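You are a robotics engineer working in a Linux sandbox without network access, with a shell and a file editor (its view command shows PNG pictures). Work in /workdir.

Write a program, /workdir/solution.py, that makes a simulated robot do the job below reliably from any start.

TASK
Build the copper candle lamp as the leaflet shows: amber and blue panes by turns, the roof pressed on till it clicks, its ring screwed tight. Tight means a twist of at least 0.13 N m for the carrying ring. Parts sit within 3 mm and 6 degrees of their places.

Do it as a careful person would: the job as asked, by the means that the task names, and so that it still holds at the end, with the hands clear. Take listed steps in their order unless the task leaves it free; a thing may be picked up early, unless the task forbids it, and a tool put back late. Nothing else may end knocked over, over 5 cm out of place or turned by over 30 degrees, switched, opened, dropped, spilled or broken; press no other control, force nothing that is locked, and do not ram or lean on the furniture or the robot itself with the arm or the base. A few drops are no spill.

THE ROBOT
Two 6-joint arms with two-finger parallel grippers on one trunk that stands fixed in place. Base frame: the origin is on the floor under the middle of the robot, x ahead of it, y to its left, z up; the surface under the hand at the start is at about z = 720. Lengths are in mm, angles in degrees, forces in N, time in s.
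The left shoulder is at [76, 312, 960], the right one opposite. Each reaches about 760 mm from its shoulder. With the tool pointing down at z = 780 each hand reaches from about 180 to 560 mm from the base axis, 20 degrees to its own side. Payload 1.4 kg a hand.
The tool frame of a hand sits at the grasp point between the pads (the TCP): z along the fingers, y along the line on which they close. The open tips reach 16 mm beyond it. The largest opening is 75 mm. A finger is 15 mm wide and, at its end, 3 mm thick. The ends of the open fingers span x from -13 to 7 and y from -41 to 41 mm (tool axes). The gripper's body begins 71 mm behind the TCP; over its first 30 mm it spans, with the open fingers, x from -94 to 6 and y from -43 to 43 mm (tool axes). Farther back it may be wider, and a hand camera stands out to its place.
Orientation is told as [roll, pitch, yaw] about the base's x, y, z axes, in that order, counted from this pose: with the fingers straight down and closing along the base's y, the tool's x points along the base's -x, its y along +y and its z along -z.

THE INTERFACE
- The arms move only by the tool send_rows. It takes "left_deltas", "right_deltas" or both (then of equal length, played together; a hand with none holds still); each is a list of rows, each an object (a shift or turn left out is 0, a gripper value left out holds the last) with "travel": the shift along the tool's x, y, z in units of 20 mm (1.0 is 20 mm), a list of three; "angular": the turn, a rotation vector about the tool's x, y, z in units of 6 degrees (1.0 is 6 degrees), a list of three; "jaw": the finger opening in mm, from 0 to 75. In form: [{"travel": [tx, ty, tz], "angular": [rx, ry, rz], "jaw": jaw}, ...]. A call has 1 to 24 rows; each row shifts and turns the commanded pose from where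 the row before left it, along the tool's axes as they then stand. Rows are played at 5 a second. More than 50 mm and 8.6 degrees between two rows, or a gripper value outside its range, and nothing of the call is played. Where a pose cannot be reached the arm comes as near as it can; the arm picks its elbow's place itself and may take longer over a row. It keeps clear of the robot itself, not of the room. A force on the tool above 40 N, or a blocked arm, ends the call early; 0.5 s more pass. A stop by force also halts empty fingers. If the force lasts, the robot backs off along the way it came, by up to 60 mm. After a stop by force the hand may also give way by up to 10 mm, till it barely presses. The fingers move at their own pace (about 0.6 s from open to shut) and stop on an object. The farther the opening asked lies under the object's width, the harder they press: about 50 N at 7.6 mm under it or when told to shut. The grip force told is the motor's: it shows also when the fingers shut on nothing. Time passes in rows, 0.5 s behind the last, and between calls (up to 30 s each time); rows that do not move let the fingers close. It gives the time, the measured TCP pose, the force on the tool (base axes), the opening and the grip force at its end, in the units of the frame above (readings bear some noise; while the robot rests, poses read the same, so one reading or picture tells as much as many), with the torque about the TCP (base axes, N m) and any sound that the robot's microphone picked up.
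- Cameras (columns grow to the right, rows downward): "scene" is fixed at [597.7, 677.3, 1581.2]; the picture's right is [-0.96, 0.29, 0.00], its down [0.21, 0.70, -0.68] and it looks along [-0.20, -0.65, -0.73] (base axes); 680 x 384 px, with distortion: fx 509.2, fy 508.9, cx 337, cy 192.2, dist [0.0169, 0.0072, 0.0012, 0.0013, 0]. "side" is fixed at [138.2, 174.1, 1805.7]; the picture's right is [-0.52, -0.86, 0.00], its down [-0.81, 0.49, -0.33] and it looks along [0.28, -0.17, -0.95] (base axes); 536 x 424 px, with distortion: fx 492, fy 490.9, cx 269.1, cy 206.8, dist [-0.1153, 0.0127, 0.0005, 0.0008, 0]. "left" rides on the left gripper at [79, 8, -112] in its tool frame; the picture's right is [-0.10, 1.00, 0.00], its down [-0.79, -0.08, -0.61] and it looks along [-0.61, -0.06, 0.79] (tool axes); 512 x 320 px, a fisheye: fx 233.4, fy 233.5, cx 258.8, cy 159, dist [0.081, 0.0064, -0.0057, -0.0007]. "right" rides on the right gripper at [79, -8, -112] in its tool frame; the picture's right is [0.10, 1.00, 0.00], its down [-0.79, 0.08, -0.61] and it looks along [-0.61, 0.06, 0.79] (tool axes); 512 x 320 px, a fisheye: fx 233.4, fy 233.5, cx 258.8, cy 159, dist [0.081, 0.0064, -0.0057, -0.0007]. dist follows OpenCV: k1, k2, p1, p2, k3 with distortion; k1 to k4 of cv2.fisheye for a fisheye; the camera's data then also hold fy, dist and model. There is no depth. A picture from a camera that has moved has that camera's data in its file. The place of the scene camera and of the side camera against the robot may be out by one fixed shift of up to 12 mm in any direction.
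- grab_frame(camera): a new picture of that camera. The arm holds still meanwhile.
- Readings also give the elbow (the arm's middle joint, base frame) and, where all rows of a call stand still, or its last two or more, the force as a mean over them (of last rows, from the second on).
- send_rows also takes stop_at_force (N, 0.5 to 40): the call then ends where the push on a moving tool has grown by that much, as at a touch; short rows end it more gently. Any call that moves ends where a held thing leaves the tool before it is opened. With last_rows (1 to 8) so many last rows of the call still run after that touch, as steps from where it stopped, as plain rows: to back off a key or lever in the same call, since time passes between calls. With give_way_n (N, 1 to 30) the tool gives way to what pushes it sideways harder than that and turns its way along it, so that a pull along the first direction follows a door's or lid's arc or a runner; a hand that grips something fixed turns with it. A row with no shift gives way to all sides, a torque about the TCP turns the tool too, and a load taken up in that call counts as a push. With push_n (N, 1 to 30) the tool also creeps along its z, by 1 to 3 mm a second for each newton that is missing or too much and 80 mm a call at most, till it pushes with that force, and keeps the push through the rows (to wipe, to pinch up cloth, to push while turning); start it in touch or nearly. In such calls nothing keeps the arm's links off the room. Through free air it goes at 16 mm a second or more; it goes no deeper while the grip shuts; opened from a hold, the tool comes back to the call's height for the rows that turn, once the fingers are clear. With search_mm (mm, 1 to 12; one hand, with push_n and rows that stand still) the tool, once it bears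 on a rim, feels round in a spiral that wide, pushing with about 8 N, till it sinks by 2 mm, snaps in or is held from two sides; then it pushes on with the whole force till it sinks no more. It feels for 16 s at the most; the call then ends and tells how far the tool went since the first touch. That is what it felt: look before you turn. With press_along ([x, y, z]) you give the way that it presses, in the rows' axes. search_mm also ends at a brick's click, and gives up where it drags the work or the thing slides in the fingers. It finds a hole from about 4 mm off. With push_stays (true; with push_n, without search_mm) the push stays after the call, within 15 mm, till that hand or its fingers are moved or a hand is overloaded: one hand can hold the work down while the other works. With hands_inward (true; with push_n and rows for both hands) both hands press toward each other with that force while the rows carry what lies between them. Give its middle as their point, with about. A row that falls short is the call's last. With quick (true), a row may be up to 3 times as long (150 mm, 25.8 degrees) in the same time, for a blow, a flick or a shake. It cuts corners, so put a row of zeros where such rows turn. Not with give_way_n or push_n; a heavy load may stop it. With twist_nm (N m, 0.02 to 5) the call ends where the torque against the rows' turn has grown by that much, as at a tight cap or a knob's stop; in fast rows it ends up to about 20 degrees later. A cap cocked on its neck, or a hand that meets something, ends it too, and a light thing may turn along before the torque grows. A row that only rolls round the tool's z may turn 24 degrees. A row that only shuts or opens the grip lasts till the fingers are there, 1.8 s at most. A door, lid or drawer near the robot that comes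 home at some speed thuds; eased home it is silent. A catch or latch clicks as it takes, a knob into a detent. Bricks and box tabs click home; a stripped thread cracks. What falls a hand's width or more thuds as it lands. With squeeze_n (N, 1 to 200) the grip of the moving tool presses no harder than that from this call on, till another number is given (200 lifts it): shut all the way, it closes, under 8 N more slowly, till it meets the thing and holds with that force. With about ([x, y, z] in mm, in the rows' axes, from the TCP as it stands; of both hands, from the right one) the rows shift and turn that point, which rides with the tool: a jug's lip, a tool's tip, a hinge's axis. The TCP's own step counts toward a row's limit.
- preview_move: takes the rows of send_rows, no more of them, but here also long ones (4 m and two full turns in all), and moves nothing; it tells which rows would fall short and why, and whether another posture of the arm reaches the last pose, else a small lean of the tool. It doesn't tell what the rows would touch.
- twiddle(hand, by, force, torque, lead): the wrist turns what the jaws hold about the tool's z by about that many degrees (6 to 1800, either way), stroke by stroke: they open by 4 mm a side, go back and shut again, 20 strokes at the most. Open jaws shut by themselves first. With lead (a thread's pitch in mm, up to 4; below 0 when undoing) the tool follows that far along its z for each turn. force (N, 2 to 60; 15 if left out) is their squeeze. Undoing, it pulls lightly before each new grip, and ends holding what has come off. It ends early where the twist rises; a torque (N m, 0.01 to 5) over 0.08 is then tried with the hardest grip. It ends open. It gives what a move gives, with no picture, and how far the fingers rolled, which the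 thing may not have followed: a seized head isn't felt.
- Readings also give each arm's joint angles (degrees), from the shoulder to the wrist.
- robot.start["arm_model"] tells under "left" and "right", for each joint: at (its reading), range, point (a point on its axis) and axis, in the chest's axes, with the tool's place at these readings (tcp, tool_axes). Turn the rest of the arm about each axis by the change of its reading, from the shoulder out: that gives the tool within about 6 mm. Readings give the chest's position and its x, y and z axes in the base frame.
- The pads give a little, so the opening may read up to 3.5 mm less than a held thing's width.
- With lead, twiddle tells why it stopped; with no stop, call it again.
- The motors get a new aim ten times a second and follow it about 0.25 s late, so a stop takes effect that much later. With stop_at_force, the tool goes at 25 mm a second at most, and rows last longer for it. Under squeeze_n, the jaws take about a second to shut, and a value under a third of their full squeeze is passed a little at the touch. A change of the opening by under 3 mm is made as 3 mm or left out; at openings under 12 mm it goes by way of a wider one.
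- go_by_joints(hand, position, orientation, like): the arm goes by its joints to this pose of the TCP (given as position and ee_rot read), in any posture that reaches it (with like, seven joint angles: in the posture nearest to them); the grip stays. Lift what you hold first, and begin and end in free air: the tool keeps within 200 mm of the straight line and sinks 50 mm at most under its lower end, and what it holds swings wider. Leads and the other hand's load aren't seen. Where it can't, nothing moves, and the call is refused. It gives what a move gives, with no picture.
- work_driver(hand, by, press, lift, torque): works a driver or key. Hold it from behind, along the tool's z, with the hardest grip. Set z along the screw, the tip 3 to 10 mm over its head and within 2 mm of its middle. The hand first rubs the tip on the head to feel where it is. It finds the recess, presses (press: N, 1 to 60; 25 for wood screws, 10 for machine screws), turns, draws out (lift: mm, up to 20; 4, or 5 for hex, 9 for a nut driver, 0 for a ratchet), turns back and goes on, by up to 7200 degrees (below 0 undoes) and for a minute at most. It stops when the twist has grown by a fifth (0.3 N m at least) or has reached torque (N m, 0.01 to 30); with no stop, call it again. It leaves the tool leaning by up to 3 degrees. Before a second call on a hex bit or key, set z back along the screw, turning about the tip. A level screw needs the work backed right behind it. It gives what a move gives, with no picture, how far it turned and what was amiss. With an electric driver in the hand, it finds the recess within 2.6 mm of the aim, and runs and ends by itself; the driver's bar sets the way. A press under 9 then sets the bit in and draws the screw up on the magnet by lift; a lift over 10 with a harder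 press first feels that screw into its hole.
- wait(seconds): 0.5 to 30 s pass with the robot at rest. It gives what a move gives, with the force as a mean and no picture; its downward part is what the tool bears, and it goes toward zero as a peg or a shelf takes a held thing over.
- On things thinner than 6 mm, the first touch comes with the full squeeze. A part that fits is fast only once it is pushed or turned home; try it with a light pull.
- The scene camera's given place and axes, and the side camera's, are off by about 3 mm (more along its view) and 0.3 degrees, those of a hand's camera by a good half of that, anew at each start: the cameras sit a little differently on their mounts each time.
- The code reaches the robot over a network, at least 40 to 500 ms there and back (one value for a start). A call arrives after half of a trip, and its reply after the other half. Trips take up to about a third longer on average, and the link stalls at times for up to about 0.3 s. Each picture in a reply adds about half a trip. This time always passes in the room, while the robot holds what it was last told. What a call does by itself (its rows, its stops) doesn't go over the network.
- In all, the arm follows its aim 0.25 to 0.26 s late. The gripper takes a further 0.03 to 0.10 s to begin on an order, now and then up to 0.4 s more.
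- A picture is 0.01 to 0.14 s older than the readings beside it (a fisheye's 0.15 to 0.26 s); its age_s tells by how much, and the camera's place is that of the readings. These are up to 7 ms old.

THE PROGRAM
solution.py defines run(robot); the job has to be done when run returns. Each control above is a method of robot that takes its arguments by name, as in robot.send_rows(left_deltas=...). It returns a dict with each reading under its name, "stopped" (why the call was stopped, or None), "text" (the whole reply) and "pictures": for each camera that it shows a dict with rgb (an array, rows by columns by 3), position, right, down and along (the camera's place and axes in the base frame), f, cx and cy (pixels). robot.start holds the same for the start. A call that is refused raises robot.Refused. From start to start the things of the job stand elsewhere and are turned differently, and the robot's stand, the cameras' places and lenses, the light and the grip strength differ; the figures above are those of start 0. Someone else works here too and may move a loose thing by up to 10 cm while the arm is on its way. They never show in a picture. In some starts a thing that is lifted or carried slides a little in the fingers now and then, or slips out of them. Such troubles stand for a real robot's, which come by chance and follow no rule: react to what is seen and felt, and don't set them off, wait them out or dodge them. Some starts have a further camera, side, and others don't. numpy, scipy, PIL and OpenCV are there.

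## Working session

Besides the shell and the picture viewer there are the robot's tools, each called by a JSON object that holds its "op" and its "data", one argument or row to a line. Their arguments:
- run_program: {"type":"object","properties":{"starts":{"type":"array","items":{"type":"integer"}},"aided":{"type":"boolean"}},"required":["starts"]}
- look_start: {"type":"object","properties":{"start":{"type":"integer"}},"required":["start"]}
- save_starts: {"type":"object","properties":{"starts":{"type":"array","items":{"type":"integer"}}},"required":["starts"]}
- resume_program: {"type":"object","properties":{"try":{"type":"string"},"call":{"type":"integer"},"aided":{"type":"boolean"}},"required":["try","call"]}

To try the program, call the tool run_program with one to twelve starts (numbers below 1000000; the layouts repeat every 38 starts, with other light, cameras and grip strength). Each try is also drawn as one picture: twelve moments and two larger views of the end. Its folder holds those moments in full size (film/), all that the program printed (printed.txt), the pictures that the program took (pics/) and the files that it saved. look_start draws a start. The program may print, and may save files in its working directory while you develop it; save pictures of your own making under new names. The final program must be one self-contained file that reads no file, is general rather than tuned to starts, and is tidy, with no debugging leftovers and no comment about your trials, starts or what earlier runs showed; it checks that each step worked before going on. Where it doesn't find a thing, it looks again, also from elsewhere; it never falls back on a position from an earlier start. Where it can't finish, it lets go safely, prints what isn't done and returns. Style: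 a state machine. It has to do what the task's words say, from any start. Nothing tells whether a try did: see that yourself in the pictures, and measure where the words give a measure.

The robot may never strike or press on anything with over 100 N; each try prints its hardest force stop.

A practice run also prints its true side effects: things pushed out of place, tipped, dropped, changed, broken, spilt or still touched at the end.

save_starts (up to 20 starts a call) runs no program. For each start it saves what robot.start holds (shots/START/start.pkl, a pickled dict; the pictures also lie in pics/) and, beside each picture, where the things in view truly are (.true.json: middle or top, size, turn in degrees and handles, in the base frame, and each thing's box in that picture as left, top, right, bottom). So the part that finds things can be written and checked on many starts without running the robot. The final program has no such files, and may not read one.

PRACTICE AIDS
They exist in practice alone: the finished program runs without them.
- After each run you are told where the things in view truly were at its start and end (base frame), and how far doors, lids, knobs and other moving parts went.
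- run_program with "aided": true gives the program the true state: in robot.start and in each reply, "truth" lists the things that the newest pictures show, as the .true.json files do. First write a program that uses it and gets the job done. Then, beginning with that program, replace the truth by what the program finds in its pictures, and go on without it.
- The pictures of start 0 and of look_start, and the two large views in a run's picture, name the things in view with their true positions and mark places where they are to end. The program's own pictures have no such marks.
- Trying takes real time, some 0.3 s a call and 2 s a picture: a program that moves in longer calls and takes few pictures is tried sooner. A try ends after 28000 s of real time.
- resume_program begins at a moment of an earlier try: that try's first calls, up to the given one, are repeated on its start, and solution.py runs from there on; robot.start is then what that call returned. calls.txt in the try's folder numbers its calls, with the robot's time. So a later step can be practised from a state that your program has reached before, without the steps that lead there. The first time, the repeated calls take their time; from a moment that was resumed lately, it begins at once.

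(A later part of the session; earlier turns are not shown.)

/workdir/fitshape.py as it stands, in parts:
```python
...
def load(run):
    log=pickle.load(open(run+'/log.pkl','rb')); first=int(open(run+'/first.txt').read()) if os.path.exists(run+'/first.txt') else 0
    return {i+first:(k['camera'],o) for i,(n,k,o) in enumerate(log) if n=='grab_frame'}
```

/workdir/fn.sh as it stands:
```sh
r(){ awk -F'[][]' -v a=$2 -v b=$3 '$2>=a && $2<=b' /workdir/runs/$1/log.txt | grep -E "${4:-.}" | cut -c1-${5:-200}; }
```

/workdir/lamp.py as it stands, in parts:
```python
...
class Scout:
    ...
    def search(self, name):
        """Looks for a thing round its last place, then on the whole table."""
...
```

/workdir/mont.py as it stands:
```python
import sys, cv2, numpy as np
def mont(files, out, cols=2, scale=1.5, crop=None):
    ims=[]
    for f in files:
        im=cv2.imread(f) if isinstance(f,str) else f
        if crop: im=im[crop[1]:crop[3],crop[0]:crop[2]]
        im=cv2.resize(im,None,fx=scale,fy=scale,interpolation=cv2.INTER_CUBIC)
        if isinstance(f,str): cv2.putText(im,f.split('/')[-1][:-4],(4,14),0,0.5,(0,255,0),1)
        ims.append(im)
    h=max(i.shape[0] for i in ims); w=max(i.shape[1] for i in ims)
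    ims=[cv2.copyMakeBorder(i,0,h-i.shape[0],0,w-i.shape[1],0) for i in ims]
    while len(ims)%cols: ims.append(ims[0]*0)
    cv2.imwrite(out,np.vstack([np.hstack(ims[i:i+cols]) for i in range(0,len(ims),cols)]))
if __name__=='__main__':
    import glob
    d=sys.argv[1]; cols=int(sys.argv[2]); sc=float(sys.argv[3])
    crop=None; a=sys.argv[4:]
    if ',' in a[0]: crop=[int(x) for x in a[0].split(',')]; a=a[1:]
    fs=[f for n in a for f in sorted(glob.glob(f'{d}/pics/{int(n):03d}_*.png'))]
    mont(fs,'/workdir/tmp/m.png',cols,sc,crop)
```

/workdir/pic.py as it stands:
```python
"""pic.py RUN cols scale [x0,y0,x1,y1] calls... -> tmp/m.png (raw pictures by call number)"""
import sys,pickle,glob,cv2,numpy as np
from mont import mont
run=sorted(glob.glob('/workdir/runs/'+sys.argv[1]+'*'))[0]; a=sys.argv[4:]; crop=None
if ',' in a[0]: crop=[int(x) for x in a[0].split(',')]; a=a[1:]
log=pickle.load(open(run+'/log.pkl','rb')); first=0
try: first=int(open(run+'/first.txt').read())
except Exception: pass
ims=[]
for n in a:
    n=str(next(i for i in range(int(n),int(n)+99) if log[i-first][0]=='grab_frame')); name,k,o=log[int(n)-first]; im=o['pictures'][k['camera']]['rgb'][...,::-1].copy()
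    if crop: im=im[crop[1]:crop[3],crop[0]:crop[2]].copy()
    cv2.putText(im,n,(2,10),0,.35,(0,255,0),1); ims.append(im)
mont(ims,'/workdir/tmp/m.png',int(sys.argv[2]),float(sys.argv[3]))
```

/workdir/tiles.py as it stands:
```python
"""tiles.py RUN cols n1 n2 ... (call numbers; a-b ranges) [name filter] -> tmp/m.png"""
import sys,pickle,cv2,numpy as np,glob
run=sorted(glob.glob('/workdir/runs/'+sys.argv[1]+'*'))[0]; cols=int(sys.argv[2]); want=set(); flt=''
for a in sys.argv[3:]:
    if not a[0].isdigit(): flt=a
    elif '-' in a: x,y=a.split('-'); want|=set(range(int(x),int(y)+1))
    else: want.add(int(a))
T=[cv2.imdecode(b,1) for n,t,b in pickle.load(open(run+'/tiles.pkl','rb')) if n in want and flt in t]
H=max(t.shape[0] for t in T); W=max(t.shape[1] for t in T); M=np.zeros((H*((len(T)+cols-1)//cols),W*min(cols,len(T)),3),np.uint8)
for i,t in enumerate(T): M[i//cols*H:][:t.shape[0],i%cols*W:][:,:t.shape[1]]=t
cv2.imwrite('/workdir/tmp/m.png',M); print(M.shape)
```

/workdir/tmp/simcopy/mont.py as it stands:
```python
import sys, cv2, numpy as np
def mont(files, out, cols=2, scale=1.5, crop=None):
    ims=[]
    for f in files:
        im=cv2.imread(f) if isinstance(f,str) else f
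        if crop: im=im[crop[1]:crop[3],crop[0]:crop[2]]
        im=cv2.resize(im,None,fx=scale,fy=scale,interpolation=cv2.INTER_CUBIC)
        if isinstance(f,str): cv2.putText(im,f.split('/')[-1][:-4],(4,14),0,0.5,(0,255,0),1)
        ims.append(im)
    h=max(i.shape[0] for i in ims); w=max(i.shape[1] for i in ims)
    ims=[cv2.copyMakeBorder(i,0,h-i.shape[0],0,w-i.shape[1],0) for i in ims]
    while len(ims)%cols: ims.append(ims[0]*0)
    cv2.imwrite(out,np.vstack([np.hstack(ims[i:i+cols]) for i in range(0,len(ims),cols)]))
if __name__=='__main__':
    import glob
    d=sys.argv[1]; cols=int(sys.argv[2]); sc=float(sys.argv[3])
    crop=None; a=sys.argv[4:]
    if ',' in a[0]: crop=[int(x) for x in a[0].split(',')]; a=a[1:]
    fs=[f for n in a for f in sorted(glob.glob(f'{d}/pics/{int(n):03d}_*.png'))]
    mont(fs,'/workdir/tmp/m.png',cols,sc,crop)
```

```bash
cd /workdir && . ./fn.sh && echo ---61 && r 038_start61 140 175 "held|Setback|STATE|rel" 150; echo ---62; r 038_start62 0 95 "cand|Setback|STATE|see holder" 170; echo ---65; r 038_start65 40 75 "held|Setback|STATE|see" 150;  r 038_start65 325 400 "held|Setback|STATE|rel" 150 | awk 'NR%1==0' | cut -c1-130 | head -70
```

```text
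---61
[143]   see held amber pane 3 0.87/0.85 ('grip', array([14.7, -1.3, 43.4]), 'tilt 1.1') 
[143] STATE put_in ['amber pane 1'] amber pane 3 left 0.46 meet=False spot=None t=250
[145]   see held amber pane 3 0.36/0.86 ('grip', array([14.7, -1.3, 43.4]), 'tilt 0.4') 
[145]   rel [47.2 24.9 137.1 yaw 30.6 tilt 0.5] F [-0.3, 1.4, -0.2] lag [0.5 0.1 1.8] true 
[147]   see held amber pane 3 0.40/0.86 ('grip', array([14.7, -1.3, 43.4]), 'tilt 0.3') 
[147]   rel [47.1 28.0 123.6 yaw 30.3 tilt 0.5] F [1.7, -1.6, 2.1] lag [-0.   0.5  0.7] true 
[149]   see held amber pane 3 0.39/0.86 ('grip', array([14.7, -1.3, 43.4]), 'tilt 0.2') 
[149]   rel [47.1 26.5 124.6 yaw 30.0 tilt 0.1] F [-2.7, 1.7, -1.1] lag [0.4 0.4 1.2] true 
[151]   see held amber pane 3 0.08/0.86 ('grip', array([14.7, -1.3, 43.4]), 'tilt 2.2') 
[151] Setback: the amber pane 3 does not show as it was held
[151] STATE recover ['amber pane 1'] amber pane 3 left 0.46 meet=False spot=None t=263
[156]   see held amber pane 3 0.96/0.86 ('grip', array([16.8, -0.9, 44.1]), 'tilt 7.2') 
[156] STATE put_in ['amber pane 1'] amber pane 3 left 0.46 meet=False spot=None t=272
[158]   see held amber pane 3 0.31/0.82 ('grip', array([16.8, -0.9, 44.1]), 'tilt 0.2') 
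[158]   rel [46.8 26.8 131.7 yaw 30.5 tilt 0.2] F [2.4, -2.1, 0.1] lag [ 0.7  0.6 -2.4] true 
[160]   see held amber pane 3 0.32/0.81 ('grip', array([16.8, -0.9, 44.1]), 'tilt 0.1') 
[160]   rel [46.6 27.4 127.7 yaw 30.8 tilt 0.1] F [2.4, -1.2, 0.1] lag [ 1.   0.9 -2. ] true 
[162]   see held amber pane 3 0.17/0.81 ('grip', array([16.8, -0.9, 44.1]), 'tilt 2.2') 
[162] Setback: the amber pane 3 does not show as it was held
[162] STATE recover ['amber pane 1'] amber pane 3 left 0.46 meet=False spot=None t=282
[167]   see held amber pane 3 0.96/0.88 ('grip', array([21.8, -1.7, 43.7]), 'tilt 5.4') 
[167] STATE put_in ['amber pane 1'] amber pane 3 left 0.46 meet=False spot=None t=291
[169]   see held amber pane 3 0.44/0.80 ('grip', array([21.8, -1.7, 43.8]), 'tilt 0.4') 
[169]   rel [44.6 27.8 131.6 yaw 30.6 tilt 0.5] F [1.7, -0.6, 0.2] lag [-2.  -0.6 -1.8] true 
[171]   see held amber pane 3 0.45/0.79 ('grip', array([21.8, -1.7, 43.7]), 'tilt 0.2') 
[171]   rel [45.6 25.3 129.5 yaw 30.1 tilt 0.3] F [-0.5, -1.3, 1.5] lag [-1.6 -1.   0.3] true 
[173]   see held amber pane 3 0.45/0.79 ('grip', array([21.8, -1.7, 43.7]), 'tilt 0.1') 
[173]   rel [46.2 25.5 128.7 yaw 29.9 tilt 0.1] F [-3.2, 0.5, -1.4] lag [-0.  -1.  -0.6] true 
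[175]   see held amber pane 3 0.43/0.79 ('grip', array([21.8, -1.7, 43.8]), 'tilt 0.2') 
[175]   rel [45.8 25.9 127.6 yaw 29.9 tilt 0.2] F [1.9, -1.8, 0.4] lag [-0.  -1.4 -1.2] true 
---62
[0] STATE survey ['holder'] none t=0
[44] cand roof 20 [(0.68, 0.92, 639, -280, 0), (0.47, 0.93, 639, -280, 0), (0.43, 0.9, 636, -275, 0)]
[44] cand rack 20 [(0.49, 0.89, 529, 176, 0), (0.23, 0.61, 578, 175, 0), (0.18, 0.55, 522, 91, 0)]
[44] cand holder 20 [(0.46, 0.71, 501, -282, 0), (0.25, 0.64, 520, -304, 95), (0.2, 0.8, 495, -266, 95)]
[44] cand ring 20 [(0.27, 0.59, 524, -369, 102), (0.09, 0.27, 521, -383, 102), (0.09, 0.46, 515, -368, 102)]
[44] cand ring 20 [(0.27, 0.59, 524, -369, 102), (0.09, 0.27, 521, -383, 102), (0.09, 0.46, 515, -368, 102)]
[44] cand ring 20 [(0.27, 0.59, 524, -369, 102), (0.09, 0.27, 521, -383, 102), (0.09, 0.46, 515, -368, 102)]
[44] cand ring 20 [(0.27, 0.59, 524, -369, 102), (0.09, 0.27, 521, -383, 102), (0.09, 0.46, 515, -368, 102)]
[44] Setback: the ring is nowhere to be seen
[44] STATE recover ['holder'] none t=80
[48] STATE survey ['holder'] none t=94
[86] cand roof 18 [(0.67, 0.94, 643, -278, 0), (0.45, 0.94, 643, -278, 0), (0.41, 0.85, 639, -274, 0)]
[86] cand rack 18 [(0.56, 0.86, 530, 178, 0), (0.27, 0.62, 579, 175, 0), (0.19, 0.55, 522, 91, 0)]
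[86] cand holder 18 [(0.47, 0.7, 502, -282, 0), (0.32, 0.62, 514, -303, 95), (0.25, 0.8, 494, -267, 95)]
[86] cand ring 18 [(0.31, 0.79, 529, -373, 102), (0.09, 0.22, 522, -382, 0), (0.07, 0.27, 518, -379, 102)]
[86] cand candle 18 [(0.38, 0.73, 402, 109, 0), (0.14, 0.5, 638, 412, 0), (0.14, 0.42, 630, 405, 89)]
[86] STATE choose ['holder'] none t=165
[86] STATE pick ['holder'] holder right 0.49 meet=False spot=None t=165
[90]   see holder 0.00/0.97 [502.8 -282.8 720.0 yaw 6.6 tilt 0.0] 
[90] Setback: the holder is not where it was
[90] STATE recover ['holder'] holder right 0.49 meet=False spot=None t=179
---65
[43] STATE choose ['holder'] none t=76
[43] STATE pick ['holder'] holder left 0.37 meet=False spot=None t=76
[46]   see holder 0.88/1.00 [391.3 -170.8 722.6 yaw -5.6 tilt 0.1] 
[48]   see holder 0.89/0.99 [389.1 -172.5 723.2 yaw -6.1 tilt 0.3] 
[50]   see holder 0.74/0.97 [390.0 -174.5 720.8 yaw -1.7 tilt 0.2] 
[52]   see holder 0.70/0.98 [389.7 -174.3 720.8 yaw -0.5 tilt 0.2] 
[55]   see held holder 0.87/0.71 ('grip', array([ 4.7, -0.5, 18.8]), 'tilt 1.5') 
[55] STATE put_in ['holder'] holder left 0.37 meet=False spot=None t=97
[55] Setback: the holder can't be put in as it is held
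[55] STATE recover ['holder'] holder left 0.37 meet=False spot=None t=97
[68] STATE choose ['holder'] holder left 0.37 meet=False spot=None t=116
[68] STATE pick ['holder'] holder left 0.49 meet=False spot=None t=116
[71]   see holder 0.86/1.00 [386.6 -138.0 722.2 yaw -3.1 tilt 0.1] 
[73]   see holder 0.87/0.91 [385.1 -139.6 722.5 yaw -4.6 tilt 0.2] 
[75]   see holder 0.89/0.91 [384.8 -139.3 722.5 yaw 0.5 tilt 0.1] 
[326]   see held blue pane 2 0.93/0.90 ('grip', array([20.7, -0.3, 46.6]), 'tilt 0.6') 
[326]   rel [-0.2 -54.0 126.6 yaw 89.2 tilt 0.6] F [-2.6, 1.8, -1.6] lag [1.  0.4 0.3] true 
[328]   see held blue pane 2 0.96/0.90 ('grip', array([22.3, -0.2, 44.9]), 'tilt 1.5') 
[328]   rel [0.5 -55.2 121.0 yaw 90.2 tilt 1.4] F [-2.8, 1.3, 8.9] lag [ 1.4 -2.7  6.3] true 
[330]   see held blue pane 2 0.94/0.90 ('grip', array([22.3, -0.2, 44.9]), 'tilt 2.5') 
[330]   rel [-1.8 -48.9 133.3 yaw 89.7 tilt 2.5] F [-0.8, -0.2, -2.3] lag [ 0.1  0.  -1.4] true 
[332]   see held blue pane 2 0.93/0.90 ('grip', array([22.3, -0.2, 44.9]), 'tilt 1.6') 
[332]   rel [0.0 -50.4 127.3 yaw 89.3 tilt 1.6] F [1.7, -0.8, 0.2] lag [-0.1  0.3 -1.6] true 
[334]   see held blue pane 2 0.96/0.90 ('grip', array([23.1, -0.3, 45.4]), 'tilt 0.8') 
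[334]   rel [0.3 -51.8 125.7 yaw 90.2 tilt 0.8] F [2.4, -1.3, -0.1] lag [ 0.7  1.1 -1.9] true 
[336]   see held blue pane 2 0.95/0.90 ('grip', array([23. , -0.3, 45.4]), 'tilt 0.3') 
[336]   rel [0.7 -52.8 125.6 yaw 90.7 tilt 0.3] F [1.0, -1.5, -0.5] lag [ 0.9  1.1 -1.7] true 
[338]   see held blue pane 2 0.87/0.90 ('grip', array([23. , -0.3, 45.4]), 'tilt 0.3') 
[338]   rel [0.3 -53.0 126.2 yaw 90.4 tilt 0.2] F [-1.2, 0.5, -1.1] lag [ 1.3  1.7 -1.1] true 
[340]   see held blue pane 2 0.96/0.90 ('grip', array([23. , -0.3, 44.7]), 'tilt 0.2') 
[340]   rel [-0.2 -55.5 121.0 yaw 90.6 tilt 0.2] F [-2.0, 1.7, 4.5] lag [-0.2 -0.6  4.6] true 
[342]   see held blue pane 2 0.96/0.90 ('grip', array([23. , -0.2, 44.7]), 'tilt 0.3') 
[342]   rel [-0.1 -53.4 134.9 yaw 90.2 tilt 0.4] F [0.1, 0.8, -1.3] lag [ 0.2  0.  -1.5] true 
[344]   see held blue pane 2 0.95/0.90 ('grip', array([23. , -0.3, 44.7]), 'tilt 0.5') 
[344]   rel [-2.9 -51.9 122.1 yaw 89.8 tilt 0.4] F [3.4, -0.7, 1.0] lag [-1.3  1.  -0.5] true 
[346]   see held blue pane 2 0.91/0.89 ('grip', array([23. , -0.2, 44.7]), 'tilt 0.2') 
[346]   rel [-1.0 -52.4 123.5 yaw 90.1 tilt 0.1] F [2.6, -1.0, 0.7] lag [-1.4  0.8 -0.9] true 
[348]   see held blue pane 2 0.95/0.89 ('grip', array([24.4, -0.3, 43.7]), 'tilt 1.3') 
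[348]   rel [0.2 -53.7 120.9 yaw 90.8 tilt 1.3] F [-2.4, 1.3, 6.3] lag [-1.5 -1.8  5.6] true 
[350]   see held blue pane 2 0.95/0.90 ('grip', array([24.4, -0.3, 43.7]), 'tilt 1.9') 
[350]   rel [1.3 -50.0 133.3 yaw 90.4 tilt 1.9] F [-2.3, 0.8, -2.6] lag [-0.2 -0.6  0.6] true 
[352]   see held blue pane 2 0.97/0.90 ('grip', array([24.4, -0.4, 43.7]), 'tilt 1.6') 
[352]   rel [-0.4 -50.7 124.2 yaw 90.3 tilt 1.6] F [0.7, -0.6, -1.1] lag [ 0.   1.3 -1.6] true 
[354]   see held blue pane 2 0.96/0.89 ('grip', array([24.5, -0.3, 43.7]), 'tilt 0.6') 
[354]   rel [0.4 -53.3 124.5 yaw 90.0 tilt 0.6] F [2.5, -1.5, 0.2] lag [ 0.2  1.5 -1.7] true 
[356]   see held blue pane 2 0.95/0.89 ('grip', array([24.5, -0.4, 43.7]), 'tilt 0.3') 
[356]   rel [0.5 -54.8 126.3 yaw 89.1 tilt 0.3] F [2.8, -1.7, -0.3] lag [ 0.2  1.1 -0.6] true 
[358]   see held blue pane 2 0.97/0.89 ('grip', array([26.3, -0.5, 42.6]), 'tilt 1.7') 
[358]   rel [1.0 -56.8 120.6 yaw 90.1 tilt 1.6] F [-2.8, 0.8, 5.8] lag [-0.2 -3.4  5.8] true 
[360]   see held blue pane 2 0.96/0.90 ('grip', array([26.2, -0.5, 42.6]), 'tilt 2.6') 
[360]   rel [1.0 -52.5 133.2 yaw 89.8 tilt 2.6] F [-0.6, 0.6, -2.0] lag [ 0.5 -0.8 -1. ] true 
[362]   see held blue pane 2 0.97/0.89 ('grip', array([26.3, -0.6, 42.6]), 'tilt 1.6') 
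[362]   rel [-0.5 -49.7 127.3 yaw 89.6 tilt 1.6] F [3.9, -1.7, -0.6] lag [ 0.8  1.9 -1.2] true 
[364]   see held blue pane 2 0.94/0.87 ('grip', array([26.2, -0.5, 42.6]), 'tilt 0.5') 
[364]   rel [-0.1 -52.5 125.7 yaw 89.9 tilt 0.6] F [2.7, -1.4, -0.8] lag [ 0.3  2.3 -2.2] true 
[366]   see held blue pane 2 0.94/0.87 ('grip', array([26.2, -0.4, 42.6]), 'tilt 0.4') 
[366]   rel [-0.4 -53.5 125.8 yaw 89.9 tilt 0.3] F [3.6, -2.2, -0.5] lag [-0.2  2.1 -2.4] true 
[368]   see held blue pane 2 0.94/0.88 ('grip', array([26.3, -0.5, 42.6]), 'tilt 0.8') 
[368]   rel [1.1 -57.8 117.9 yaw 90.2 tilt 0.8] F [-2.3, 0.1, -0.9] lag [ 1.2 -0.7  1.3] true 
[370]   see held blue pane 2 0.96/0.87 ('grip', array([26.3, -0.4, 42.6]), 'tilt 0.5') 
[370]   rel [0.3 -57.5 134.8 yaw 89.9 tilt 0.5] F [0.2, -0.2, -1.7] lag [ 0.8 -0.5 -1.3] true 
[372]   see held blue pane 2 0.96/0.88 ('grip', array([26.3, -0.4, 42.6]), 'tilt 0.2') 
[372]   rel [-0.7 -52.1 124.1 yaw 90.0 tilt 0.2] F [1.1, -0.4, 0.5] lag [-0.6  0.2  1.1] true 
[374]   see held blue pane 2 0.92/0.88 ('grip', array([26.3, -0.6, 42.6]), 'tilt 0.2') 
[374]   rel [-0.1 -52.2 124.2 yaw 90.1 tilt 0.1] F [1.8, 0.4, -0.1] lag [-0.5  0.8  0.4] true 
[376]   see held blue pane 2 0.94/0.88 ('grip', array([26.3, -0.4, 42.6]), 'tilt 0.2') 
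[376]   rel [-0.2 -53.3 124.8 yaw 90.3 tilt 0.2] F [-1.2, 0.7, -1.1] lag [-0.5  1.   1. ] true 
[378]   see held blue pane 2 0.96/0.87 ('grip', array([27.7, -0.7, 40.5]), 'tilt 0.9') 
[378]   rel [1.0 -56.3 120.2 yaw 90.1 tilt 0.8] F [0.7, 1.4, 6.9] lag [-0.  -3.5  6.5] true 
[380]   see held blue pane 2 0.96/0.89 ('grip', array([27.8, -0.7, 40.5]), 'tilt 2.1') 
[380]   rel [0.9 -50.1 131.1 yaw 90.6 tilt 2.0] F [-0.6, 0.3, -1.2] lag [ 0.5 -0.6 -1.1] true 
[380] Setback: the blue pane 2 does not find its grooves
[380] STATE recover ['blue pane 2'] blue pane 2 left 0.46 meet=False spot=None t=618
[385]   see held blue pane 2 0.97/0.88 ('grip', array([27.6, -0.8, 40.8]), 'tilt 2.6') 
[385] STATE put_in ['blue pane 2'] blue pane 2 left 0.46 meet=False spot=None t=627
[387]   see held blue pane 2 0.96/0.87 ('grip', array([27.6, -0.7, 40.8]), 'tilt 0.3') 
[387]   rel [2.3 -53.1 130.5 yaw 90.3 tilt 0.2] F [3.3, -0.8, 0.6] lag [ 2.6  1.2 -3.3] true 
[389]   see held blue pane 2 0.96/0.86 ('grip', array([27.7, -0.7, 40.8]), 'tilt 0.2') 
[389]   rel [-0.3 -52.2 127.8 yaw 90.1 tilt 0.2] F [1.6, -0.5, -0.3] lag [ 1.8  2.1 -2.6] true 
[391]   see held blue pane 2 0.95/0.87 ('grip', array([27.6, -0.8, 40.8]), 'tilt 0.2') 
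[391]   rel [0.0 -53.6 127.2 yaw 89.8 tilt 0.2] F [0.0, -1.4, 0.2] lag [ 1.2  1.5 -2.6] true 
[393]   see held blue pane 2 0.91/0.88 ('grip', array([27.7, -0.8, 40.8]), 'tilt 0.7') 
[393]   rel [-1.7 -58.2 114.8 yaw 89.6 tilt 0.7] F [-0.6, -0.2, -0.7] lag [ 0.5 -1.1 -1.7] true 
[395]   see held blue pane 2 0.96/0.88 ('grip', array([27.7, -0.7, 40.8]), 'tilt 0.5') 
[395]   rel [-2.5 -56.7 134.4 yaw 89.3 tilt 0.5] F [-1.2, 1.1, -2.0] lag [-0.3 -0.1 -3.5] true 
```

```bash
cd /workdir && . ./fn.sh && r 038_start65 396 425 "Setback|STATE|rel" 130; r 038_start65 318 328 "see frame|see blue" 130;  python3 tiles.py 038_start65 4 326 328 340 368 393 "frame" && cp tmp/m.png tmp/m1.png; python3 pic.py 038_start65 3 2 150,20,370,240 338 340 366 368 391 393
```

```text
[397]   rel [-0.5 -53.7 120.7 yaw 90.2 tilt 0.3] F [2.8, 0.0, 0.7] lag [-1.  -0.2 -2.1] true 
[399]   rel [0.2 -52.9 112.9 yaw 90.4 tilt 0.1] F [1.7, -0.7, -0.3] lag [ 0.4  0.7 -2.5] true 
[401]   rel [0.0 -53.5 105.5 yaw 90.0 tilt 0.1] F [-0.1, -0.1, 0.1] lag [-0.2  1.  -1.7] true 
[406] STATE choose ['roof'] blue pane 2 left 0.46 meet=False spot=None t=657
[406] STATE pick ['roof'] roof right 0.96 meet=False spot=None t=657
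[421] STATE put_in ['roof'] roof right 0.96 meet=False spot=None t=681
[425]   rel [-2.1 -6.0 137.2 yaw 120.1 tilt 0.6] F [-0.9, 0.5, -1.1] lag [-2.  -4.9  0.5] true 
[318]   see blue pane 2 0.68/1.00 [529.7 316.7 726.0 yaw 179.8 tilt 1.4] 
[324]   see frame 0.69/0.21 [399.6 76.4 719.8 yaw -5.6 tilt 0.1] 
[326]   see frame 0.74/0.20 [398.2 76.2 719.5 yaw -4.6 tilt 0.0] 
[328]   see frame 0.70/0.17 [399.5 77.3 718.8 yaw -5.4 tilt 0.1] 
(174, 1320, 3)
```

View /workdir/tmp/m.png

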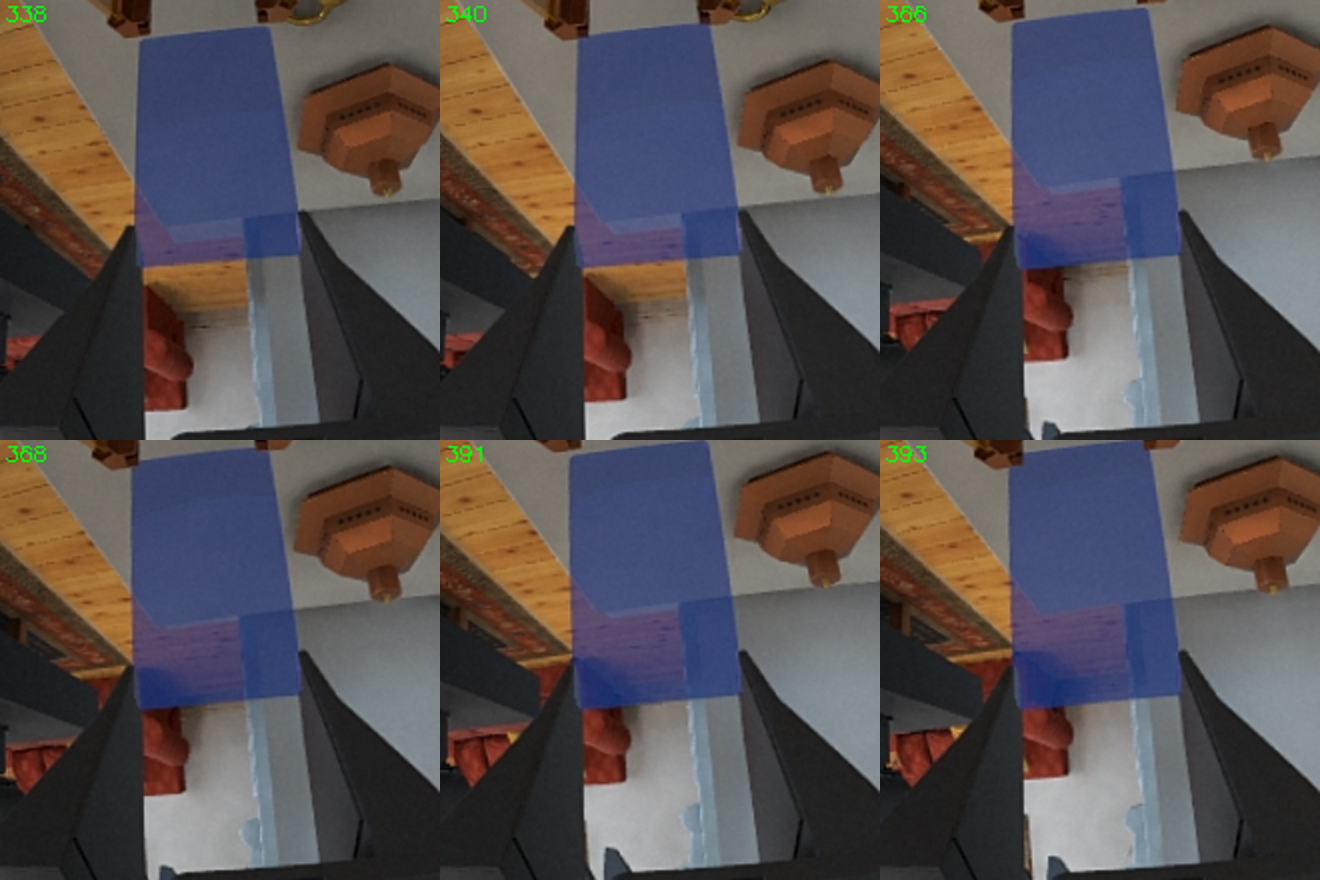

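```bash
cd /workdir && cat > tmp/probes.py <<'E'
import re,glob,sys,numpy as np
tot=0;first=0;n=0;D=[]
for d in sorted(glob.glob('runs/'+sys.argv[1]+'_*')):
    out=[];on=False
    for l in open(d+'/log.txt'):
        if 'STATE' in l:
            if on and seq: out.append(' '.join(seq))
            on='put_in' in l and 'pane' in l; seq=[]; prev=None
        m=re.search(r'\[(\d+)\]\s+rel \[(\S+) (\S+) (\S+) yaw.*lag \[(.*?)\]',l)
        if on and m:
            p=np.array([float(m[i]) for i in (2,3,4)]); lag=np.array(m[5].split(),float)
            a=np.radians(30+60*round((np.degrees(np.arctan2(p[1],p[0]))-30)/60)); r=np.array([np.cos(a),np.sin(a)]); t=np.array([-r[1],r[0]])
            q=np.array([p[:2]@r-53.6,p[:2]@t,p[2]])
            if prev is not None and prev[0][2]>121.6 and q[2]<121.6 and np.linalg.norm(prev[0][:2])<2.5:
                seq.append('(%.1f>%.1f,%.1f z%.0f lag%.0f)%s'%(prev[0][0],q[0],q[1],q[2],prev[1][2],'*' if q[2]>118 or abs(q[0])>3 else ''))
            prev=(q,lag)
    print(d[5:]); [print('   ',o) for o in out]
E
python3 tmp/probes.py 038
```

```text
038_start60
    (-0.4>-1.3,0.0 z113 lag-4)
    (-0.7>0.0,2.9 z120 lag0)* (0.4>1.1,0.2 z114 lag-0)
    (0.3>1.4,-0.3 z114 lag2)
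    (0.8>2.0,0.2 z120 lag1)* (0.8>0.7,-1.0 z113 lag2)
    (-0.3>-0.7,-0.4 z114 lag2)
    (-0.3>-1.2,0.4 z113 lag1)
038_start61
    (0.3>-0.3,0.1 z113 lag1)
    (0.3>0.3,0.1 z115 lag-1)
    (0.2>1.4,-0.5 z114 lag-1)
    (-0.1>1.3,-0.3 z114 lag1)
    (-0.0>-0.8,-1.2 z114 lag2)
    (0.1>-1.1,0.2 z110 lag2)
038_start62
    (-0.4>-1.4,1.4 z120 lag0)* (0.5>0.3,0.1 z115 lag-0)
    (0.3>0.1,-0.0 z113 lag3)
    (0.6>2.3,-1.7 z120 lag2)* (-0.0>0.4,0.3 z115 lag-2)
    (-0.3>-1.2,0.4 z114 lag3)
    (0.4>0.7,0.6 z114 lag1)
    (-1.0>-1.1,-0.4 z120 lag2)* (0.4>0.7,-0.2 z114 lag1)
038_start63
    (0.3>-0.8,0.4 z121 lag4)* (0.4>0.7,-0.1 z114 lag3)
    (1.3>-0.3,-0.7 z113 lag0)
    (0.9>-0.1,-0.1 z121 lag3)* (0.5>2.0,-1.1 z120 lag3)* (-0.5>-0.2,-0.1 z115 lag1)
    (-0.0>1.7,0.2 z120 lag3)* (-0.3>-0.7,-0.5 z113 lag4)
    (0.8>0.0,0.1 z114 lag2)
    (0.2>0.8,-0.2 z114 lag-0)
038_start64
    (-0.3>1.2,0.3 z115 lag1)
    (-0.8>-0.5,-0.1 z112 lag3)
038_start65
    (-0.1>-1.0,-0.6 z114 lag1)
    (-0.8>0.4,-0.5 z114 lag0)
    (-0.2>0.6,2.0 z120 lag3)* (0.2>0.8,-0.6 z116 lag1)
    (0.4>0.7,0.3 z114 lag0)
    (0.5>-1.2,0.6 z114 lag1)
    (0.4>1.6,0.5 z121 lag0)* (-0.6>1.9,-0.2 z121 lag-1)* (-1.2>0.1,0.2 z121 lag-1)* (1.2>3.2,1.0 z121 lag-1)* (-0.1>4.2,1.1 z118 lag-2)* (-0.3>2.7,1.0 z120 lag1)*
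    (0.0>4.6,-1.7 z115 lag-3)*
```

```bash
cd /workdir && . ./fn.sh && r 038_start65 421 490 "Setback|STATE|rel|press|SOUND|STOP" 170; python3 - <<'E'
import pickle
log=pickle.load(open('/workdir/runs/038_start65/log.pkl','rb'))
for n in list(range(442,458))+list(range(482,500)):
    name,k,o=log[n]
    if name=='send_rows':
        s='left' if 'left_deltas' in k else 'right'
        print(n,s,o[s+'_position'],o[s+'_ee_rot'],o[s+'_force'],o.get('heard'))
E
```

```text
[421] STATE put_in ['roof'] roof right 0.96 meet=False spot=None t=681
[425]   rel [-2.1 -6.0 137.2 yaw 120.1 tilt 0.6] F [-0.9, 0.5, -1.1] lag [-2.  -4.9  0.5] true 
[427]   rel [0.1 -1.3 132.8 yaw 119.8 tilt 0.6] F [1.5, 1.9, -0.7] lag [-1.5 -4.9 -1.1] true 
[429]   rel [-0.8 1.0 127.6 yaw 120.1 tilt 1.0] F [-0.2, -0.4, -0.8] lag [-1.5 -5.   0.1] true 
[431]   rel [1.7 1.9 128.1 yaw 120.1 tilt 0.6] F [-2.0, -1.2, -2.1] lag [ 0.  -3.8  0.4] true 
[433]   rel [1.0 0.4 127.5 yaw 119.6 tilt 0.3] F [-1.6, -1.8, -2.4] lag [ 0.2 -3.8 -0. ] true 
[434]   press (5,) {'search_mm': 4} [0.5, -0.8, 5.0] None ['the right tool went since the first touch: [-8.8, 0.4, -4.2]']
[435]   rel [-3.8 5.2 115.0 yaw 122.6 tilt 3.8] F [0.5, -0.8, 5.0] lag [0. 0. 0.] true 
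[437] STATE press_roof ['roof'] roof right 0.96 meet=False spot=None t=725
[457] Setback: the roof does not click
[457] STATE recover ['roof'] roof left 0.61 meet=False spot=None t=757
[462] STATE put_in ['roof'] roof left 0.61 meet=False spot=None t=766
[465]   rel [-5.3 -6.9 143.5 yaw 58.1 tilt 1.2] F [-1.3, 1.7, -2.0] lag [-1.1 -1.5  0.3] true 
[467]   rel [1.5 -3.2 132.0 yaw 62.7 tilt 0.6] F [1.9, -1.9, -1.7] lag [-0.5 -0.   0.5] true 
[469]   rel [2.2 -2.2 131.9 yaw 61.3 tilt 1.8] F [1.4, -0.5, -0.8] lag [-0.2 -0.   0.1] true 
[471]   rel [1.0 -1.0 135.0 yaw 60.0 tilt 0.3] F [-1.7, 2.3, -2.3] lag [-0.1 -0.8  1.3] true 
[473]   rel [-0.4 -0.6 122.1 yaw 59.7 tilt 0.5] F [1.2, -1.7, -1.1] lag [-0.4 -0.9  0.9] true 
[474]   STOP stopped in row 2 (left hand): it sank and bears again, or is held from two sides; the commanded pose is now the measured one
[474]   press (5,) {'search_mm': 4} [0.2, 0.9, 2.7] None ['the left tool went since the first touch: [1.8, -6.3, -7.6]']
[475]   rel [-0.1 -8.4 113.0 yaw 60.2 tilt 1.6] F [0.2, 0.9, 2.7] lag [0. 0. 0.] true 
[477] STATE press_roof ['roof'] roof left 0.61 meet=False spot=None t=801
[490]   SOUND ['heard: snap']
442 left [383.5, 93.2, 936.5] [-1.7, -7.9, -31.1] [0.0, 0.2, 0.5] None
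444 left [385.8, 88.7, 914.2] [-1.7, -7.9, -31.1] [0.4, 0.7, 0.0] None
446 left [386.2, 90.3, 915.7] [-1.0, -8.0, -30.6] [-1.0, -1.4, 6.5] None
447 left [385.9, 90.3, 915.1] [-0.8, -8.0, -30.8] [0.4, -3.5, 10.3] None
448 left [385.6, 89.7, 914.1] [-0.3, -7.9, -30.8] [-1.2, -2.1, 13.5] None
449 left [385.5, 89.5, 913.7] [-0.3, -8.0, -30.8] [0.7, -1.5, 17.3] None
450 left [385.5, 89.1, 912.8] [-0.2, -8.1, -30.6] [-3.6, -0.5, 17.4] None
451 left [385.2, 88.5, 912.4] [-0.2, -8.6, -30.5] [-1.6, 0.8, 23.2] None
452 left [383.7, 89.4, 910.7] [-0.2, -8.5, -30.4] [-0.9, -0.5, 25.7] None
453 left [383.4, 89.0, 909.2] [-0.2, -8.5, -30.4] [-1.6, -0.3, 26.7] None
454 left [382.6, 88.5, 907.0] [-0.1, -8.6, -30.3] [-0.3, -0.7, 27.5] None
455 left [382.6, 88.6, 906.2] [-0.1, -8.6, -30.3] [-0.7, 0.0, 32.6] None
456 left [382.5, 89.0, 905.6] [0.0, -8.9, -30.2] [-0.5, 0.4, 38.1] None
457 left [388.3, 90.3, 915.5] [-1.1, -8.6, -30.2] [-5.0, 0.1, 4.5] None
482 left [387.8, 87.5, 933.9] [0.2, -7.2, 7.6] [-0.3, -0.5, 2.2] None
484 left [391.4, 88.1, 913.0] [0.4, -7.2, 7.8] [-0.8, 0.4, 0.8] None
486 left [391.4, 87.5, 912.4] [0.5, -7.1, 7.7] [-2.5, 1.9, 0.0] None
487 left [390.5, 88.5, 911.9] [0.2, -7.5, 7.8] [2.4, -1.8, 7.8] None
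488 left [389.8, 87.1, 911.3] [0.2, -7.5, 7.6] [-1.6, 1.4, 7.2] None
489 left [390.6, 88.4, 910.5] [0.1, -7.6, 7.8] [2.1, -0.9, 14.0] None
490 left [391.2, 88.4, 909.7] [0.0, -7.7, 8.0] [-0.3, -0.5, 13.9] snap
491 left [391.3, 86.4, 911.8] [0.2, -7.5, 7.8] [-3.3, 2.8, 0.1] None
492 left [391.5, 86.5, 912.0] [0.2, -7.5, 7.8] [-1.6, 1.0, -1.9] None
493 left [392.1, 86.3, 951.6] [0.1, -7.5, 7.8] [-1.5, 1.0, -0.6] None
495 left [282.1, 368.3, 1029.8] [-0.9, -7.5, 21.0] [1.7, -0.3, 0.7] None
496 right [286.6, -227.0, 1029.7] [1.1, -10.4, 16.8] [-0.8, 0.5, -0.6] None
497 right [457.9, -53.9, 803.1] [0.7, -13.8, 43.8] [-0.7, 0.2, 0.3] None
499 right [463.3, -50.0, 765.6] [1.0, -13.5, 42.5] [-3.3, -2.6, 2.1] None
```

```bash
cd /workdir && for d in runs/03[0158]_*; do awk -v d=$d '/STATE put_in \[.roof/{f=1} /STATE (choose|press_roof|recover)/{if(f&&s)print d, s; f=0; s=""} f&&/ rel /{if(p){s=s" | "pre" -> "$3" "$4" "$5" t"$9; p=0}; pre=$3" "$4" "$5} f&&/ press /{p=1} /does not click/{print "   NO CLICK"}' $d/log.txt; done | cut -c6-200
```

```text
030_start14  | [0.6 -0.3 125.7 -> [1.9 2.4 112.3 t3.0]
030_start3  | [0.4 -0.8 125.9 -> [3.8 5.1 120.5 t0.4]
030_start3  | [-0.5 0.9 122.7 -> [1.3 2.4 114.0 t2.2]
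 CLICK
030_start8  | [0.6 0.4 126.8 -> [1.4 2.6 110.1 t2.0]
 CLICK
030_start8  | [0.3 -0.4 127.2 -> [1.6 1.9 111.1 t1.1]
 CLICK
030_start8  | [-0.4 0.8 122.5 -> [3.9 3.4 111.6 t1.6]
 CLICK
030_start8  | [0.6 -0.3 130.2 -> [3.3 2.8 110.8 t2.8]
 CLICK
030_start8  | [0.1 -0.7 125.0 -> [1.0 -0.3 109.7 t0.6]
 CLICK
030_start8  | [0.8 -0.3 124.4 -> [1.9 2.3 111.7 t2.8]
030_start8  | [0.8 0.1 124.6 -> [0.6 0.1 109.3 t1.4]
031_start16  | [0.2 -0.0 123.4 -> [1.5 1.2 112.2 t1.1]
031_start20  | [-0.1 0.5 121.6 -> [2.4 2.5 111.7 t1.0]
031_start4  | [-0.1 -0.4 126.5 -> [-0.1 -0.3 112.7 t0.2]
031_start5  | [0.1 -0.6 128.1 -> [0.3 -0.3 113.4 t1.5]
031_start6  | [-0.1 -1.1 122.2 -> [1.4 2.0 111.7 t0.4]
031_start7  | [0.2 1.0 125.9 -> [0.9 1.1 113.3 t2.8]
031_start9  | [-0.2 -0.8 123.4 -> [-0.4 2.5 112.1 t0.9]
035_start53  | [0.0 -1.0 123.7 -> [2.1 2.0 111.3 t2.0]
035_start56  | [0.7 -0.1 123.5 -> [-1.7 3.1 115.3 t2.5]
035_start57  | [0.4 -0.1 122.7 -> [2.0 2.3 111.5 t2.0]
035_start59  | [0.3 -0.1 122.9 -> [2.7 1.4 118.3 t2.2] | [0.9 0.1 125.4 -> [0.6 -3.6 118.1 t3.4] | [-0.9 -0.5 123.5 -> [0.7 1.1 120.1 t1.4] | [0.5 -0.1 121.2 -> [2.8 2.0 118.6 t1.7]
035_start59  | [-0.3 -0.3 121.8 -> [0.0 -0.6 111.3 t1.7]
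038_start60  | [-0.3 -0.2 123.0 -> [-2.6 1.4 113.5 t0.7]
038_start61  | [-0.5 -0.1 122.9 -> [2.0 2.1 112.2 t1.5]
038_start62  | [-0.4 -0.9 123.7 -> [1.8 -1.7 111.5 t1.1]
038_start63  | [0.2 -1.0 121.6 -> [-1.0 3.8 110.5 t2.4]
038_start65  | [1.0 0.4 127.5 -> [-3.8 5.2 115.0 t3.8]
 CLICK
038_start65  | [-0.4 -0.6 122.1 -> [-0.1 -8.4 113.0 t1.6]
```

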